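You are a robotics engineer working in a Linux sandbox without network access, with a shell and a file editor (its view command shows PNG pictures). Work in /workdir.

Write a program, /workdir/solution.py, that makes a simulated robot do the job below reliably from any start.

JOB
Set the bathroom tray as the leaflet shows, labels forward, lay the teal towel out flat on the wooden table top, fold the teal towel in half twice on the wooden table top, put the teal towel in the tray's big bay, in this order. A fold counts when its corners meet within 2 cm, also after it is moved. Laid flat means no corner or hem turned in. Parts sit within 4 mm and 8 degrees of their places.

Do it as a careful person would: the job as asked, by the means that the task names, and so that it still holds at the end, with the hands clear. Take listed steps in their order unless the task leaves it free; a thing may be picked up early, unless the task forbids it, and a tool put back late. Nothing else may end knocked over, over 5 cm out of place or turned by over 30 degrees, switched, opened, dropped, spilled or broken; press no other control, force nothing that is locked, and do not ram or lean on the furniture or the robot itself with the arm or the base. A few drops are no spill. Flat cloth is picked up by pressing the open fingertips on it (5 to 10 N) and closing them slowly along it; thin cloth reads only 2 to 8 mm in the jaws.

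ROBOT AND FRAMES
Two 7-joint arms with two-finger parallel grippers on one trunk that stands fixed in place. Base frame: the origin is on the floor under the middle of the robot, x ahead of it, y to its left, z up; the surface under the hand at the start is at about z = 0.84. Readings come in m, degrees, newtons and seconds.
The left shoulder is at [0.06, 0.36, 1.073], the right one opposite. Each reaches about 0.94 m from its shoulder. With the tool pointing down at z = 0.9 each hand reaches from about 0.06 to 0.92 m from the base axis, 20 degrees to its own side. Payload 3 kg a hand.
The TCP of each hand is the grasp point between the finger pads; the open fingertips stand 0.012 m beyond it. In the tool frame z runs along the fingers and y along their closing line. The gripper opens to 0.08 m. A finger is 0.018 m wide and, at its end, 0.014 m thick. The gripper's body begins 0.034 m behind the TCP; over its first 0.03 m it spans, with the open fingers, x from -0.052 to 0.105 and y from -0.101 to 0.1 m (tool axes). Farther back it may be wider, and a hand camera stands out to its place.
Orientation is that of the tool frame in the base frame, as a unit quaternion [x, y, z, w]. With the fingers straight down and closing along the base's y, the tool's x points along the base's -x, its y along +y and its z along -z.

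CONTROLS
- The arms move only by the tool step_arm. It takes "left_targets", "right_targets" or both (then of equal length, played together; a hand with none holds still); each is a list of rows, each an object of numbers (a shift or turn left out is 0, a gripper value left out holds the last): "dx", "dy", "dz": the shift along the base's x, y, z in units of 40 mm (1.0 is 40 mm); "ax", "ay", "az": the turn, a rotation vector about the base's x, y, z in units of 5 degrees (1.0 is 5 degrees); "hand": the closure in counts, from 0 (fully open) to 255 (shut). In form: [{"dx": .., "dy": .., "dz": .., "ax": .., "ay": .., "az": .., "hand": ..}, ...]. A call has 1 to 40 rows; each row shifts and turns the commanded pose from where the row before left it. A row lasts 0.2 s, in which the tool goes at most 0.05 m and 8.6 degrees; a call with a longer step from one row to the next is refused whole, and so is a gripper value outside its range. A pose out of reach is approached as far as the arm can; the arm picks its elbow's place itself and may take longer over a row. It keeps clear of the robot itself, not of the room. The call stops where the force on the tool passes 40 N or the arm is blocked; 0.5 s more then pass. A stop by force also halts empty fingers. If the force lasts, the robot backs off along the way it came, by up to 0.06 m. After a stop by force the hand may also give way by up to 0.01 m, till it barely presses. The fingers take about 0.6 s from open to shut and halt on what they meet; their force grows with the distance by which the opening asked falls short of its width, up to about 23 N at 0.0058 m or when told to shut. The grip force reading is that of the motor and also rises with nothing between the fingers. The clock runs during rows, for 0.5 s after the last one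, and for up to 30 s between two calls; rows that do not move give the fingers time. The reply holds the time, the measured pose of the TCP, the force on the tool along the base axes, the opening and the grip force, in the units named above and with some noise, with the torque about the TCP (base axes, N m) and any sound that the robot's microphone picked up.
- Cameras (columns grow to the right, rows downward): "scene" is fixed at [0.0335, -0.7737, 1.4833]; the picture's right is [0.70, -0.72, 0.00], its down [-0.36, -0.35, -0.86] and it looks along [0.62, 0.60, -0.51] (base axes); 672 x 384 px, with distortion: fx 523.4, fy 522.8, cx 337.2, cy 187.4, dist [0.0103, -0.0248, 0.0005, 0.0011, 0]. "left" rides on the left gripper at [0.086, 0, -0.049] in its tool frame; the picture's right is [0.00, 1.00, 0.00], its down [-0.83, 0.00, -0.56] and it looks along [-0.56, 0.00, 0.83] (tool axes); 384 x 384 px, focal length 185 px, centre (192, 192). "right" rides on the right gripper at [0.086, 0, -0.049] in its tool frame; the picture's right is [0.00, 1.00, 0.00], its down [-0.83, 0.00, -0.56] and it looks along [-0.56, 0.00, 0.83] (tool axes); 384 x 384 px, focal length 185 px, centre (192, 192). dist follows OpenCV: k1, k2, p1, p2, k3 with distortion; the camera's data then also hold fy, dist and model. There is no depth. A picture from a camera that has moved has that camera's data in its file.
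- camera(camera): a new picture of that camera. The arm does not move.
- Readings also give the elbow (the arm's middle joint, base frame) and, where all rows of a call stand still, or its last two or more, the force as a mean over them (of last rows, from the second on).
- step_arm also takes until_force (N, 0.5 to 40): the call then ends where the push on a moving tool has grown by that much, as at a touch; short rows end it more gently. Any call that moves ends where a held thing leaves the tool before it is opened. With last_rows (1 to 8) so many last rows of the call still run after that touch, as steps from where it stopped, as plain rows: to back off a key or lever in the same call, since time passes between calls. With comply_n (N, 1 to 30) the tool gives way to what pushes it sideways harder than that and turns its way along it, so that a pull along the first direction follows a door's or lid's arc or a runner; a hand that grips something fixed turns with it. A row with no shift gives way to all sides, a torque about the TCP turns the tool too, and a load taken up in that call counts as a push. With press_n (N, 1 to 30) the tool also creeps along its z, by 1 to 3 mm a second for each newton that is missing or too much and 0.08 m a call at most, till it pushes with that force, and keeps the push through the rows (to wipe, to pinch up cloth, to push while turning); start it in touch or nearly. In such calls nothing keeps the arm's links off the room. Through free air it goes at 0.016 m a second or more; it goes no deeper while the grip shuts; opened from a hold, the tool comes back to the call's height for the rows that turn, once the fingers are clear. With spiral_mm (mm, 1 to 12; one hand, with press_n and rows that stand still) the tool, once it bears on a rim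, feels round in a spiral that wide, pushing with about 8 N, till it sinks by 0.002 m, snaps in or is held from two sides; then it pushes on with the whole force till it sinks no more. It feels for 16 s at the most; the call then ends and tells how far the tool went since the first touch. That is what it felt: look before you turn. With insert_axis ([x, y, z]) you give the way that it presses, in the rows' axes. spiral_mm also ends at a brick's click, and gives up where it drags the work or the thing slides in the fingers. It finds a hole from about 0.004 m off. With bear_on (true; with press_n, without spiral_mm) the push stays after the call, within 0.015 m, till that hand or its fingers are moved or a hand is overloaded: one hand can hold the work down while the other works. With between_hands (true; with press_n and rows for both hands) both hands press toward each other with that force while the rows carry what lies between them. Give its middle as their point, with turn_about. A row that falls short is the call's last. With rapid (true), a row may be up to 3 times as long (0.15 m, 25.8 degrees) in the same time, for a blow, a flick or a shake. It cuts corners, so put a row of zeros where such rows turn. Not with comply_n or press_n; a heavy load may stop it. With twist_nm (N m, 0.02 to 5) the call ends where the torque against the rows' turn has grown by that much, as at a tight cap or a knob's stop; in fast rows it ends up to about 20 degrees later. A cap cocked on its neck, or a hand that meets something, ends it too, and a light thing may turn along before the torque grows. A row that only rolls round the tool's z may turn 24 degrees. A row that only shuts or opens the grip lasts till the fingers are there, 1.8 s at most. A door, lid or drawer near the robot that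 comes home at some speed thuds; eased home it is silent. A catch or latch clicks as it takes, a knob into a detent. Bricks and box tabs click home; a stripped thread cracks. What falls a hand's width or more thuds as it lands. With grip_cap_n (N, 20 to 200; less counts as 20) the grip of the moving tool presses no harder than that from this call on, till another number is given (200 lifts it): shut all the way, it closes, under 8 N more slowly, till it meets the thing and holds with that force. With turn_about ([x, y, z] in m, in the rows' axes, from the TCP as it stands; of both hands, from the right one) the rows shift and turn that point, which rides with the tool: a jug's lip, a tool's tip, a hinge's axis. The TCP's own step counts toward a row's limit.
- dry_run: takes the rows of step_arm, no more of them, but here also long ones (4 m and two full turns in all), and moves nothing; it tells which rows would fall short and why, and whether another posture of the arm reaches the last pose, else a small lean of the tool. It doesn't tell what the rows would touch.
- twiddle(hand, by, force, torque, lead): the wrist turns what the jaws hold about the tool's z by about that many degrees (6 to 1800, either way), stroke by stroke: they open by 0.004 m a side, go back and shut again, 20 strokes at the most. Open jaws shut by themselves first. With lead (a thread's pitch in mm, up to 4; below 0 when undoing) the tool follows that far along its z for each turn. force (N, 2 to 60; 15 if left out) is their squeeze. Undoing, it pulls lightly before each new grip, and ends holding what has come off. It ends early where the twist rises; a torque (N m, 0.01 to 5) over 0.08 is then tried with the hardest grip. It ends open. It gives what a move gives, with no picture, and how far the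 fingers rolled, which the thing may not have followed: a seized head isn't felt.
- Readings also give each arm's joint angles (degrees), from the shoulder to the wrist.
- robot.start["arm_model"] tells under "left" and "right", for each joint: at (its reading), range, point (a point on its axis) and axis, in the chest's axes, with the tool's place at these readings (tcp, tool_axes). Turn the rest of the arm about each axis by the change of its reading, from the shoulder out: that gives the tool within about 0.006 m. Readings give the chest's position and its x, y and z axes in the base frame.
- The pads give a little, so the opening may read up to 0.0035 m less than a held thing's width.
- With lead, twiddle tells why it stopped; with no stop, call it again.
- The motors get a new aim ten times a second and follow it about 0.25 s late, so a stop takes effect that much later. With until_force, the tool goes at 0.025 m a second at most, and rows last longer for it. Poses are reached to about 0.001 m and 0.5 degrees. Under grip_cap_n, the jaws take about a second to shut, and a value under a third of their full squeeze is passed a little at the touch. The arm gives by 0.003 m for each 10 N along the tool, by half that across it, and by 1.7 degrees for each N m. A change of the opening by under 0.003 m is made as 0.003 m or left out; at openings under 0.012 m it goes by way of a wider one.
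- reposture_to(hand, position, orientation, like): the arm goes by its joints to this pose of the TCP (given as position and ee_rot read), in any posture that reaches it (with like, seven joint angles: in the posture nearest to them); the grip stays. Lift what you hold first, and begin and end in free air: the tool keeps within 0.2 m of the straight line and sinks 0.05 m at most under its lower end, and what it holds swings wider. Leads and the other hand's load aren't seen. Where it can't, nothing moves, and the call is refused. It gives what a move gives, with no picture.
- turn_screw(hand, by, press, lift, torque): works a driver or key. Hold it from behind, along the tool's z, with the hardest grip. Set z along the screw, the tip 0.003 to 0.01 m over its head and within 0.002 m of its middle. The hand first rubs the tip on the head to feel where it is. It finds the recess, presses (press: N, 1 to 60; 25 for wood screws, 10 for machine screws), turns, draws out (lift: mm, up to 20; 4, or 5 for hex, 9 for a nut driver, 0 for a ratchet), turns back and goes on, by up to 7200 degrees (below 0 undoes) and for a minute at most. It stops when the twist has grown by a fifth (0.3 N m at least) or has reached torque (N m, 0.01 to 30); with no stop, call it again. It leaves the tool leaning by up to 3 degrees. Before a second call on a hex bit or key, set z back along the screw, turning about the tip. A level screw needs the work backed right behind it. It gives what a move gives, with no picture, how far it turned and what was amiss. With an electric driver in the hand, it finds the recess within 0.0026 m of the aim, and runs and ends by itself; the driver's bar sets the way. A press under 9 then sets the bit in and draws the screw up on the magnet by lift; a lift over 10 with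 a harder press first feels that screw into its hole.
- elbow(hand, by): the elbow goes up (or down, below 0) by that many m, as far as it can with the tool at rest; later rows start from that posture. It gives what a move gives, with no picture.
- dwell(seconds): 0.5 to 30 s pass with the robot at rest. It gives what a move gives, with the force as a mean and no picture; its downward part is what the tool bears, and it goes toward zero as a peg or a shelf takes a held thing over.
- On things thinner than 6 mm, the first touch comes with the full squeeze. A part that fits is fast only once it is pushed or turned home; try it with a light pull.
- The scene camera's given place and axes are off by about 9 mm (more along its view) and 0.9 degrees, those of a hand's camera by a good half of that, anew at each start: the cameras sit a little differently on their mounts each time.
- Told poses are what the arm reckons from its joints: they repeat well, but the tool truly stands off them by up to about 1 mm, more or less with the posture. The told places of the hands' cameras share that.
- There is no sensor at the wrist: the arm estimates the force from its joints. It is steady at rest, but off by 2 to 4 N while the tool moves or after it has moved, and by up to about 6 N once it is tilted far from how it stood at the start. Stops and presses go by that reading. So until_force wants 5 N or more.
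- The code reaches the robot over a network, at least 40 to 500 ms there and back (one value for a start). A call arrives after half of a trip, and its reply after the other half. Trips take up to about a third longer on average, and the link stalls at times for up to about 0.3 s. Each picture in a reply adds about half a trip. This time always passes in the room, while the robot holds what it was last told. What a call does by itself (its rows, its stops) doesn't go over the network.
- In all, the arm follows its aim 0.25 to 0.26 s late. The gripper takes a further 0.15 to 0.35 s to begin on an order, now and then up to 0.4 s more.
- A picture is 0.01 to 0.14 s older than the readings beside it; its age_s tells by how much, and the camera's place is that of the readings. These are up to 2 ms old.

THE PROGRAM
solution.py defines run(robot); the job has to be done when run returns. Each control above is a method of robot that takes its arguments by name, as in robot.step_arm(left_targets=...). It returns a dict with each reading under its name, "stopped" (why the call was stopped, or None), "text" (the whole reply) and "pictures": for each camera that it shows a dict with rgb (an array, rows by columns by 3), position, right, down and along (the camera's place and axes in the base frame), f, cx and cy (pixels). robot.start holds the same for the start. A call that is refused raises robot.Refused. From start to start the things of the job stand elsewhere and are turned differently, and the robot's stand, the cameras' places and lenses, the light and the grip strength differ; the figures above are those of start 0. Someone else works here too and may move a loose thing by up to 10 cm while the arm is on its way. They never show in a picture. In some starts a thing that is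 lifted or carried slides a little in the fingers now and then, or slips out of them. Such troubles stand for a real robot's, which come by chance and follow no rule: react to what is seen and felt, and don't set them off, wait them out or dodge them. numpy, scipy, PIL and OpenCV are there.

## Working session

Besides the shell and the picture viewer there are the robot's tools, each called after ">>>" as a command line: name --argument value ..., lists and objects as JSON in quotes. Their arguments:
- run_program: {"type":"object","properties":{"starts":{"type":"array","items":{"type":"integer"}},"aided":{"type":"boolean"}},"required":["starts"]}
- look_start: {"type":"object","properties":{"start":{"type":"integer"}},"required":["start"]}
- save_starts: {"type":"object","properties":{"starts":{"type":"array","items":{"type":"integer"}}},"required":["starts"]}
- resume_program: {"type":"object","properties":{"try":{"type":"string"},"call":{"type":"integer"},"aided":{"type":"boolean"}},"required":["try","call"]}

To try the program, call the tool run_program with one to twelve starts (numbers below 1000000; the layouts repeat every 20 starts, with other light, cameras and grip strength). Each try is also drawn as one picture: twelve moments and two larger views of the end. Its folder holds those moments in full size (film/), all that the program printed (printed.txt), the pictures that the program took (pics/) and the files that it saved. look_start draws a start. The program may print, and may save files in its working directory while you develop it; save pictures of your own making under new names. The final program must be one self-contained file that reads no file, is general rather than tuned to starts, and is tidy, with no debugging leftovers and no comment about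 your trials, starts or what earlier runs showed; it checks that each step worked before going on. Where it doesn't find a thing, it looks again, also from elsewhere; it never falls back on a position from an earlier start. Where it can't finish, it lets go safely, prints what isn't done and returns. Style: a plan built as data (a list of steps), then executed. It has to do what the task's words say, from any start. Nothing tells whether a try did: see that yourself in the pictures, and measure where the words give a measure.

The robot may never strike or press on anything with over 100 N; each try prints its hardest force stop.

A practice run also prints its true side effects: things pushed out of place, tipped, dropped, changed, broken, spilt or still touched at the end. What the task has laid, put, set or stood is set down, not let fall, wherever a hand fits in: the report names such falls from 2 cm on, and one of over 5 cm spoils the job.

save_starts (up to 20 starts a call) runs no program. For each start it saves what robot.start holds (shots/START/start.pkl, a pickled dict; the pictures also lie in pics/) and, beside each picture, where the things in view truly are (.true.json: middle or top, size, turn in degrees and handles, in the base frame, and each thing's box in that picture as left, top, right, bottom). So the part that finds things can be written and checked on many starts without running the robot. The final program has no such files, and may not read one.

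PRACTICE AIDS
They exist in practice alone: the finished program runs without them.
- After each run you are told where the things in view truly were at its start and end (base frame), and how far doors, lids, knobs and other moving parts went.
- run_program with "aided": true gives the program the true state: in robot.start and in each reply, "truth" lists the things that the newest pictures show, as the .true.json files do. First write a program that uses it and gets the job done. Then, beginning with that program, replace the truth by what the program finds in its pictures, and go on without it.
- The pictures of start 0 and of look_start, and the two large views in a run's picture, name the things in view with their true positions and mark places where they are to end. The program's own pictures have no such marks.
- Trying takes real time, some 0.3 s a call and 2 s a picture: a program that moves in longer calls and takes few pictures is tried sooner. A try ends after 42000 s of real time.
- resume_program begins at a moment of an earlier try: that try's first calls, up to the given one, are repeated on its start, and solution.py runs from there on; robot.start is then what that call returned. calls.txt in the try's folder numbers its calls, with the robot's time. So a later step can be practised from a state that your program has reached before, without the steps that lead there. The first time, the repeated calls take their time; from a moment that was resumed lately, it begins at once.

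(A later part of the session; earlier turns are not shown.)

```bash
cd /workdir; ls; wc -l dev/core.py dev/see.py dev/find.py dev/room.py dev/tray.py dev/cloth.py dev/towel.py dev/main.py; cat dev/mkfull.sh
```

```text
__pycache__
dev
dev_bak_0430
pics
runs
shots
solution.py
start0
v
   218 dev/core.py
   149 dev/see.py
   383 dev/find.py
   106 dev/room.py
   546 dev/tray.py
   136 dev/cloth.py
   466 dev/towel.py
    63 dev/main.py
  2067 total
#!/bin/bash
X="dev/cloth.py dev/towel.py dev/main.py" /workdir/dev/mk.sh dev/dbgw.py dev/full.py "$@"
```

```bash
cd /workdir; cat dev/core.py dev/see.py
```

```text
import itertools
import math
from dataclasses import dataclass
from functools import partial
from typing import Callable

import cv2
import numpy as np
from scipy import ndimage, optimize
from scipy.sparse import csgraph
from scipy.spatial.transform import Rotation

HANDS = ("left", "right")
SHOULDER = {"left": np.array([0.06, 0.36, 1.073]), "right": np.array([0.06, -0.36, 1.073])}
SIDE = {"left": 1.0, "right": -1.0}
TOOL_DOWN = np.diag([-1.0, 1.0, -1.0])
TABLE = 0.84
FINGERTIP = 0.012
WRIST_REACH = 0.705
ELBOW_UP = [-26.0, -45.0, 0.0, 142.0, 0.0, 83.0, -36.0]
ELBOW_OUT = [25.0, -57.0, -35.0, 141.0, -27.0, 92.0, -6.0]


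class Setback(Exception):
    """A step did not work out; it may be tried again."""


def other_than(hand):
    return HANDS[hand == "left"]


def unit(v):
    v = np.asarray(v, float)
    return v / max(np.linalg.norm(v), 1e-12)


def heading(v):
    return math.degrees(math.atan2(v[1], v[0]))


def towards(degrees):
    return np.array([math.cos(math.radians(degrees)), math.sin(math.radians(degrees))])


def left_of(v):
    return np.array([-v[1], v[0]])


def wrap(angle, period=360.0):
    return (angle + period / 2) % period - period / 2


def turned(v, degrees):
    """The plane vector or vectors v, turned about the origin."""
    c, s = towards(degrees)
    return np.asarray(v, float) @ np.array([[c, s], [-s, c]])


def pose(xy, z, yaw, lean=(0.0, 0.0)):
    """A tool pose: the TCP, the way its camera faces, and the way and degrees its fingers lean."""
    return np.array([xy[0], xy[1], z, yaw, lean[0], lean[1]], float)


def shifted(p, dx=0.0, dy=0.0, dz=0.0):
    return p + np.array([dx, dy, dz, 0, 0, 0])


def leaning(lean):
    """The turn that swings the lower end of an upright thing this way, by so many degrees."""
    return Rotation.from_rotvec([lean[1], -lean[0], 0.0], degrees=True).as_matrix()


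def tool_axes(p):
    return leaning(p[4:]) @ Rotation.from_euler("z", p[3], degrees=True).as_matrix() @ TOOL_DOWN


def pose_of(place, axes, about):
    """The pose of a tool with these axes, with its yaw within half a turn of the given one."""
    lean = unit(axes[:2, 2]) * math.degrees(math.acos(np.clip(-axes[2, 2], -1, 1)))
    return pose(place, place[2], about + wrap(heading(leaning(-lean) @ -axes[:, 0]) - about), lean)


def bearing(hand, xy):
    return heading(np.asarray(xy[:2]) - SHOULDER[hand][:2])


def wrist_angles(hand, p):
    """About what the last two joints read at this pose with the elbow up: the wrist's bend, and its turn (-209 to 119)."""
    axes = tool_axes(p)
    along, centre = axes[:, 2], p[:3] - 0.207 * axes[:, 2] - SHOULDER[hand]
    forearm, outward = np.r_[unit(centre[:2]), 0.0], np.zeros(3)
    for _ in range(5):
        outward = unit(outward + unit(forearm - forearm @ along * along))
        wrist = centre - 0.088 * outward
        span = np.linalg.norm(wrist)
        slope = math.asin(wrist[2] / span) - math.acos(min((span ** 2 + 0.0476) / (0.7856 * span), 1.0)) - 0.2116
        forearm = np.r_[unit(wrist[:2]) * math.cos(slope), math.sin(slope)]
    upright = SIDE[hand] * (p[3] - bearing(hand, p))
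    turn = SIDE[hand] * heading(-outward @ axes)
    return math.degrees(math.acos(forearm @ along)), upright + wrap(turn - upright)


def easy_yaw(hand, xy, yaw, period=360.0):
    """The equivalent of the yaw that is nearest to the middle of the wrist's range."""
    middle = bearing(hand, xy) - 45.0 * SIDE[hand]
    return middle + wrap(yaw - middle, period)


def wrist_distance(hand, p):
    along = tool_axes(p)[:, 2]
    v = p[:3] - 0.207 * along - SHOULDER[hand]
    axial = v @ along
    return math.hypot(math.sqrt(max(v @ v - axial * axial, 0.0)) - 0.088, axial)


def in_reach(hand, p):
    """The pose, leaning away from the shoulder as far as is needed to reach it."""
    p = p.copy()
    for _ in range(70):
        if wrist_distance(hand, p) <= WRIST_REACH:
            break
        p[4:] += towards(bearing(hand, p))
    return p


def counts(opening):
    return float(np.clip(255.0 * (1.0 - opening / 0.08), 0.0, 255.0))


class Arms:
    """Moves the two arms along straight lines between poses and keeps the newest readings."""

    def __init__(self, robot):
        self.robot = robot
        self.now = robot.start

    def call(self, control, **arguments):
        try:
            reply = getattr(self.robot, control)(**arguments)
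        except self.robot.Refused as refusal:
            raise Setback(f"{control} was refused: {refusal}") from refusal
        if "left_position" in reply:
            self.now = reply
        return reply

    def axes(self, hand):
        return Rotation.from_quat(self.now[hand + "_ee_rot"]).as_matrix()

    def pose(self, hand):
        place = self.now[hand + "_position"]
        return pose_of(place, self.axes(hand), bearing(hand, place) + SIDE[hand] * self.now[hand + "_joint angles"][6])

    def width(self, hand):
        return self.now[hand + "_width"]

    def push(self, hand):
        return self.now[hand + "_ft_force"][2]

    def move(self, paths, step=0.045, turn=8.0, opening=None, rest=0, **options):
        """Takes each hand through its list of poses; the hands pass their poses together."""
        paths = {h: [self.pose(h)] + list(np.atleast_2d(path)) for h, path in paths.items()}
        rows = {h: [] for h in paths}
        for leg in range(1, len(next(iter(paths.values())))):
            spans = [path[leg] - path[leg - 1] for path in paths.values()]
            need = max(max(np.linalg.norm(s[:3]) / step, np.linalg.norm(s[3:]) / turn) for s in spans)
            for hand, path in paths.items():
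                stops = np.linspace(path[leg - 1], path[leg], max(1, math.ceil(need - 1e-6)) + 1)
                rows[hand] += [self.row(a, b) for a, b in zip(stops, stops[1:])]
        for hand_rows in rows.values():
            hand_rows += [{} for _ in range(rest)]
            if opening is not None:
                hand_rows[0]["hand"] = counts(opening)
        if step > 0.05 or turn > 8.3:
            options["rapid"] = True
        return self.play(rows, **options)

    def travel(self, paths, **options):
        """A brisk move through free air."""
        return self.move(paths, step=0.08, turn=20.0, **options)

    @staticmethod
    def row(a, b):
        turn = Rotation.from_matrix(tool_axes(b) @ tool_axes(a).T).as_rotvec(degrees=True)
        values = np.r_[(b[:3] - a[:3]) / 0.04, turn / 5.0]
        return {key: float(v) for key, v in zip(("dx", "dy", "dz", "ax", "ay", "az"), values)}

    def play(self, rows, **options):
        for first in range(0, len(next(iter(rows.values()))), 40):
            reply = self.call("step_arm", **{h + "_targets": r[first:first + 40] for h, r in rows.items()}, **options)
            if reply["stopped"]:
                if "left the tool" in reply["stopped"] or "until_force" not in options:
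                    raise Setback(reply["stopped"])
                break
        return reply

    def touch(self, paths, force, step=0.004):
        """Moves slowly till the push on the hand has grown by the force; tells whether it did."""
        return bool(self.move(paths, step=step, until_force=force)["stopped"])

    def straighten(self, hand, posture):
        """With the hand in free air, brings its arm near to this posture where the elbow has wandered."""
        if abs(self.now[hand + "_joint angles"][0] - posture[0]) > 25.0:
            self.call("reposture_to", hand=hand, position=list(self.now[hand + "_position"]),
                      orientation=list(self.now[hand + "_ee_rot"]), like=posture)

    def grip(self, hands, openings, **options):
        """Takes the fingers through these openings with the arms at rest."""
        return self.play({h: [{"hand": counts(o)} for o in np.atleast_1d(openings)] for h in hands}, **options)

    def miss(self, hand, goal):
        """How far the hand stands from the pose: in m and in degrees."""
        turn = Rotation.from_matrix(tool_axes(goal) @ self.axes(hand).T).magnitude()
        return np.linalg.norm(self.pose(hand)[:3] - goal[:3]), math.degrees(turn)

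    def check(self, hand, goal):
        distance, angle = self.miss(hand, goal)
        if distance > 0.008 or angle > 4.0:
            raise Setback(f"the {hand} hand fell short of its goal")


def disc(radius, corners=32):
    angles = np.arange(corners) * 2 * np.pi / corners
    return radius * np.c_[np.cos(angles), np.sin(angles)]


def slab(length, width, rounding=0.002):
    """The outline of a rectangle with rounded corners."""
    arc = turned(disc(rounding, 16), 11.25)
    return arc + np.sign(arc) * [length / 2 - rounding, width / 2 - rounding]


def solid(*levels):
    """The corners of a convex body that has these outlines at these heights."""
    return np.vstack([np.c_[outline, np.full(len(outline), z)] for outline, z in levels])


def is_askew(place):
    return len(place) > 4


def placed(points, place):
    """The points of a thing that stands at this place: x, y, z, its turn and, if it is askew, its lean."""
    points = np.c_[turned(points[:, :2], place[3]), points[:, 2]]
    return (points @ leaning(place[4:]).T if is_askew(place) else points) + place[:3]


def ramp(values, low, high):
    return np.clip((values - low) / (high - low), 0.0, 1.0)


TABLE_TONES = np.array([0.12, -0.26, 5.15])

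# How surely a pixel has a colour, by its redness, blueness and brightness against the table's wood.
COLOURS = {
    "orange": lambda red, blue, light: ramp(red, 0.08, 0.18) * np.maximum(
        ramp(blue, -0.35, -0.75) * ramp(light, -1.5, -1.0), ramp(blue, 0.05, -0.05) * ramp(light, -0.3, -0.1)),
    "green": lambda red, blue, light: ramp(red, -0.2, -0.55) * ramp(blue, 0.1, -0.05),
    "pink": lambda red, blue, light: ramp(red - 0.25 * blue, -0.05, 0.08) * ramp(blue, 0.08, 0.26) * ramp(light, -1.7, -1.2),
    "blue": lambda red, blue, light: ramp(blue, 0.3, 0.55) * ramp(red, 0.2, 0.05),
    "yellow": lambda red, blue, light: ramp(blue + 3 * red, -0.12, -0.4) * ramp(red, -0.3, -0.15) * ramp(blue, -0.08, -0.25) * ramp(light, -1.3, -0.8),
    "white": lambda red, blue, light: ramp(blue - red, 0.1, 0.3) * ramp(abs(red + 0.08), 0.2, 0.1) * ramp(blue, 0.45, 0.35) * ramp(light, -0.9, -0.3),
    "label": lambda red, blue, light: ramp(blue, -0.02, 0.12) * ramp(abs(red + 0.05), 0.25, 0.12) * ramp(light, -1.9, -1.4),
    "teal": lambda red, blue, light: ramp(red, -0.15, -0.55) * ramp(blue, -0.15, 0.0) * ramp(blue, 0.5, 0.4),
    "wood": lambda red, blue, light: ramp(abs(red), 0.14, 0.08) * ramp(blue, 0.16, 0.1) * ramp(blue, -0.4, -0.3) * ramp(light, -1.1, -0.8),
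    "brown": lambda red, blue, light: ramp(red + 0.4 * blue, 0.05, 0.18) * ramp(light, -0.1, -0.4),
}


class View:
    """A picture of a hand's camera, with the pose of that hand and the error of the camera's mount."""

    def __init__(self, picture, tcp, tool, opening, mount):
        self.rgb = picture["rgb"].astype(np.float32)
        self.focal = picture["f"]
        self.centre = np.array([picture["cx"], picture["cy"]]) - 0.5
        self.told_origin = np.array(picture["position"], float)
        self.told_axes = np.array([picture["right"], picture["down"], picture["along"]], float).T
        self.tcp, self.tool = np.array(tcp, float), tool
        self.set_mount(mount)
        self.opening = opening
        self.free = ~self.hand_mask(opening)
        logs = np.log(cv2.GaussianBlur(self.rgb, (0, 0), 0.6) + 4.0)
        tones = np.dstack([logs[..., 0] - logs[..., 1], logs[..., 2] - logs[..., 1], logs[..., 1]])
        wood = self.free & np.all(np.abs(tones - TABLE_TONES) < [0.1, 0.16, 0.6], 2)
        table = np.median(tones[wood], 0) if wood.sum() > 2000 else TABLE_TONES
        gain = np.clip(TABLE_TONES[1] / table[1], 0.85, 1.4)
        self.tones = (tones - table) * [gain, gain, 1.0]
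        smooth = np.where(self.free[..., None], cv2.GaussianBlur(np.sqrt(self.rgb), (0, 0), 0.6), np.float32("nan"))
        self.slopes = [cv2.Sobel(smooth, -1, *order, scale=1 / 8) for order in ((1, 0), (0, 1))]

    def colour(self, *names):
        """How surely each pixel has one of these colours; not a number where the hand hides it."""
        sure = np.max([COLOURS[name](*np.moveaxis(self.tones, 2, 0)) for name in names], 0)
        return np.where(self.free, sure, np.nan)

    def set_mount(self, mount):
        self.origin = self.told_origin + self.told_axes @ mount[:3]
        self.axes = self.told_axes @ Rotation.from_rotvec(mount[3:]).as_matrix()

    def pixels(self, points):
        local = (points - self.origin) @ self.axes
        return self.centre + self.focal * local[..., :2] / np.maximum(local[..., 2:], 1e-3)

    def points(self, pixels, z):
        """Where the rays of these pixels meet the level z."""
        flat = (np.asarray(pixels, float) - self.centre) / self.focal
        rays = np.concatenate([flat, np.ones_like(flat[..., :1])], -1) @ self.axes.T
        return self.origin + rays * (z - self.origin[2]) / np.minimum(rays[..., 2:], -1e-3)

    def mask(self, *solids):
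        covered = np.zeros(self.rgb.shape[:2], np.uint8)
        for corners in solids:
            hull = cv2.convexHull(np.clip(self.pixels(corners), -1e4, 1e4).astype(np.float32))
            cv2.fillConvexPoly(covered, np.round(hull * 16).astype(np.int32), 1, shift=4)
        return covered > 0

    def hand_mask(self, opening):
        tip = slab(0.024, 0.021) + [0.0, opening / 2 + 0.007]
        root = slab(0.030, 0.026) + [0.0, opening / 2 + 0.020]
        fingers = [solid((tip, 0.014), (tip, -0.010)), solid((tip, 0.0), (root, -0.020), (root, -0.036))]
        parts = fingers + [f * [1, -1, 1] for f in fingers] + [solid((slab(0.05, 0.22), -0.030), (slab(0.05, 0.22), -0.07))]
        return self.mask(*(self.tcp + part @ self.tool.T for part in parts))

    def sample(self, image, pixels):
        """The image at these pixels; not a number outside it."""
        pixels = np.asarray(pixels, np.float32)
        return cv2.remap(image.astype(np.float32), pixels[..., 0], pixels[..., 1], cv2.INTER_LINEAR,
                         borderValue=(math.nan,) * 3)

    def outline(self, solids, spacing=3.0):
        """Points of the solids that lie on their joint silhouette, and its outward normals in the picture."""
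        flats = [self.pixels(corners).astype(np.float32) for corners in solids]
        hulls = [cv2.convexHull(flat, returnPoints=False)[:, 0] for flat in flats]
        points, normals = [], []
        for corners, flat, hull in zip(solids, flats, hulls):
            sides = flat[np.roll(hull, -1)] - flat[hull]
            lengths = np.maximum(np.linalg.norm(sides, axis=1), 1e-6)
            ends = np.cumsum(lengths)
            stops = np.linspace(0.0, ends[-1], int(np.clip(ends[-1] / spacing, 12, 300)), endpoint=False)
            k = np.searchsorted(ends, stops)
            share = (1.0 - (ends[k] - stops) / lengths[k])[:, None]
            near, far = hull[k], np.roll(hull, -1)[k]
            depth = np.maximum((corners - self.origin) @ self.axes[:, 2], 1e-3)[:, None]
            share = share * depth[near] / (share * depth[near] + (1 - share) * depth[far])
            spots = corners[near] * (1 - share) + corners[far] * share
            bare = np.ones(len(spots), bool)
            for other, other_hull in zip(flats, hulls):
                if other is not flat:
                    bare &= [cv2.pointPolygonTest(other[other_hull], tuple(p), True) < -1.0 for p in self.pixels(spots)]
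            points.append(spots[bare])
            normals.append((sides[k][:, ::-1] * [1, -1] / lengths[k, None])[bare])
        return np.vstack(points), np.vstack(normals)

    def edges(self, image, points, normals, reach):
        """Near each point, the pixel where the image falls most steeply along the normal, and that fall."""
        steps = np.arange(-reach - 1.5, reach + 1.6, 0.5)
        start = self.pixels(points)
        line = start[:, None] + steps[:, None] * normals[:, None]
        aside = normals[:, None, ::-1] * [1, -1]
        profile = sum(self.sample(image, line + k * aside) for k in (-1, 0, 1)) / 3
        fall = profile[:, :-4] - profile[:, 4:]
        seen = np.isfinite(fall).all(1)
        fall = np.nan_to_num(fall)
        best = np.argmax(fall[:, 1:-1] * (1.0 - 0.3 * (steps[3:-3] / reach) ** 2), 1) + 1
        before, peak, after = (fall[np.arange(len(best)), best + k] for k in (-1, 0, 1))
        nudge = np.clip(0.5 * (after - before) / np.maximum(2 * peak - before - after, 1e-6), -1, 1)
        return start + (steps[best + 2] + 0.5 * nudge)[:, None] * normals, np.where(seen, np.maximum(peak, 0.0), 0.0), seen
```

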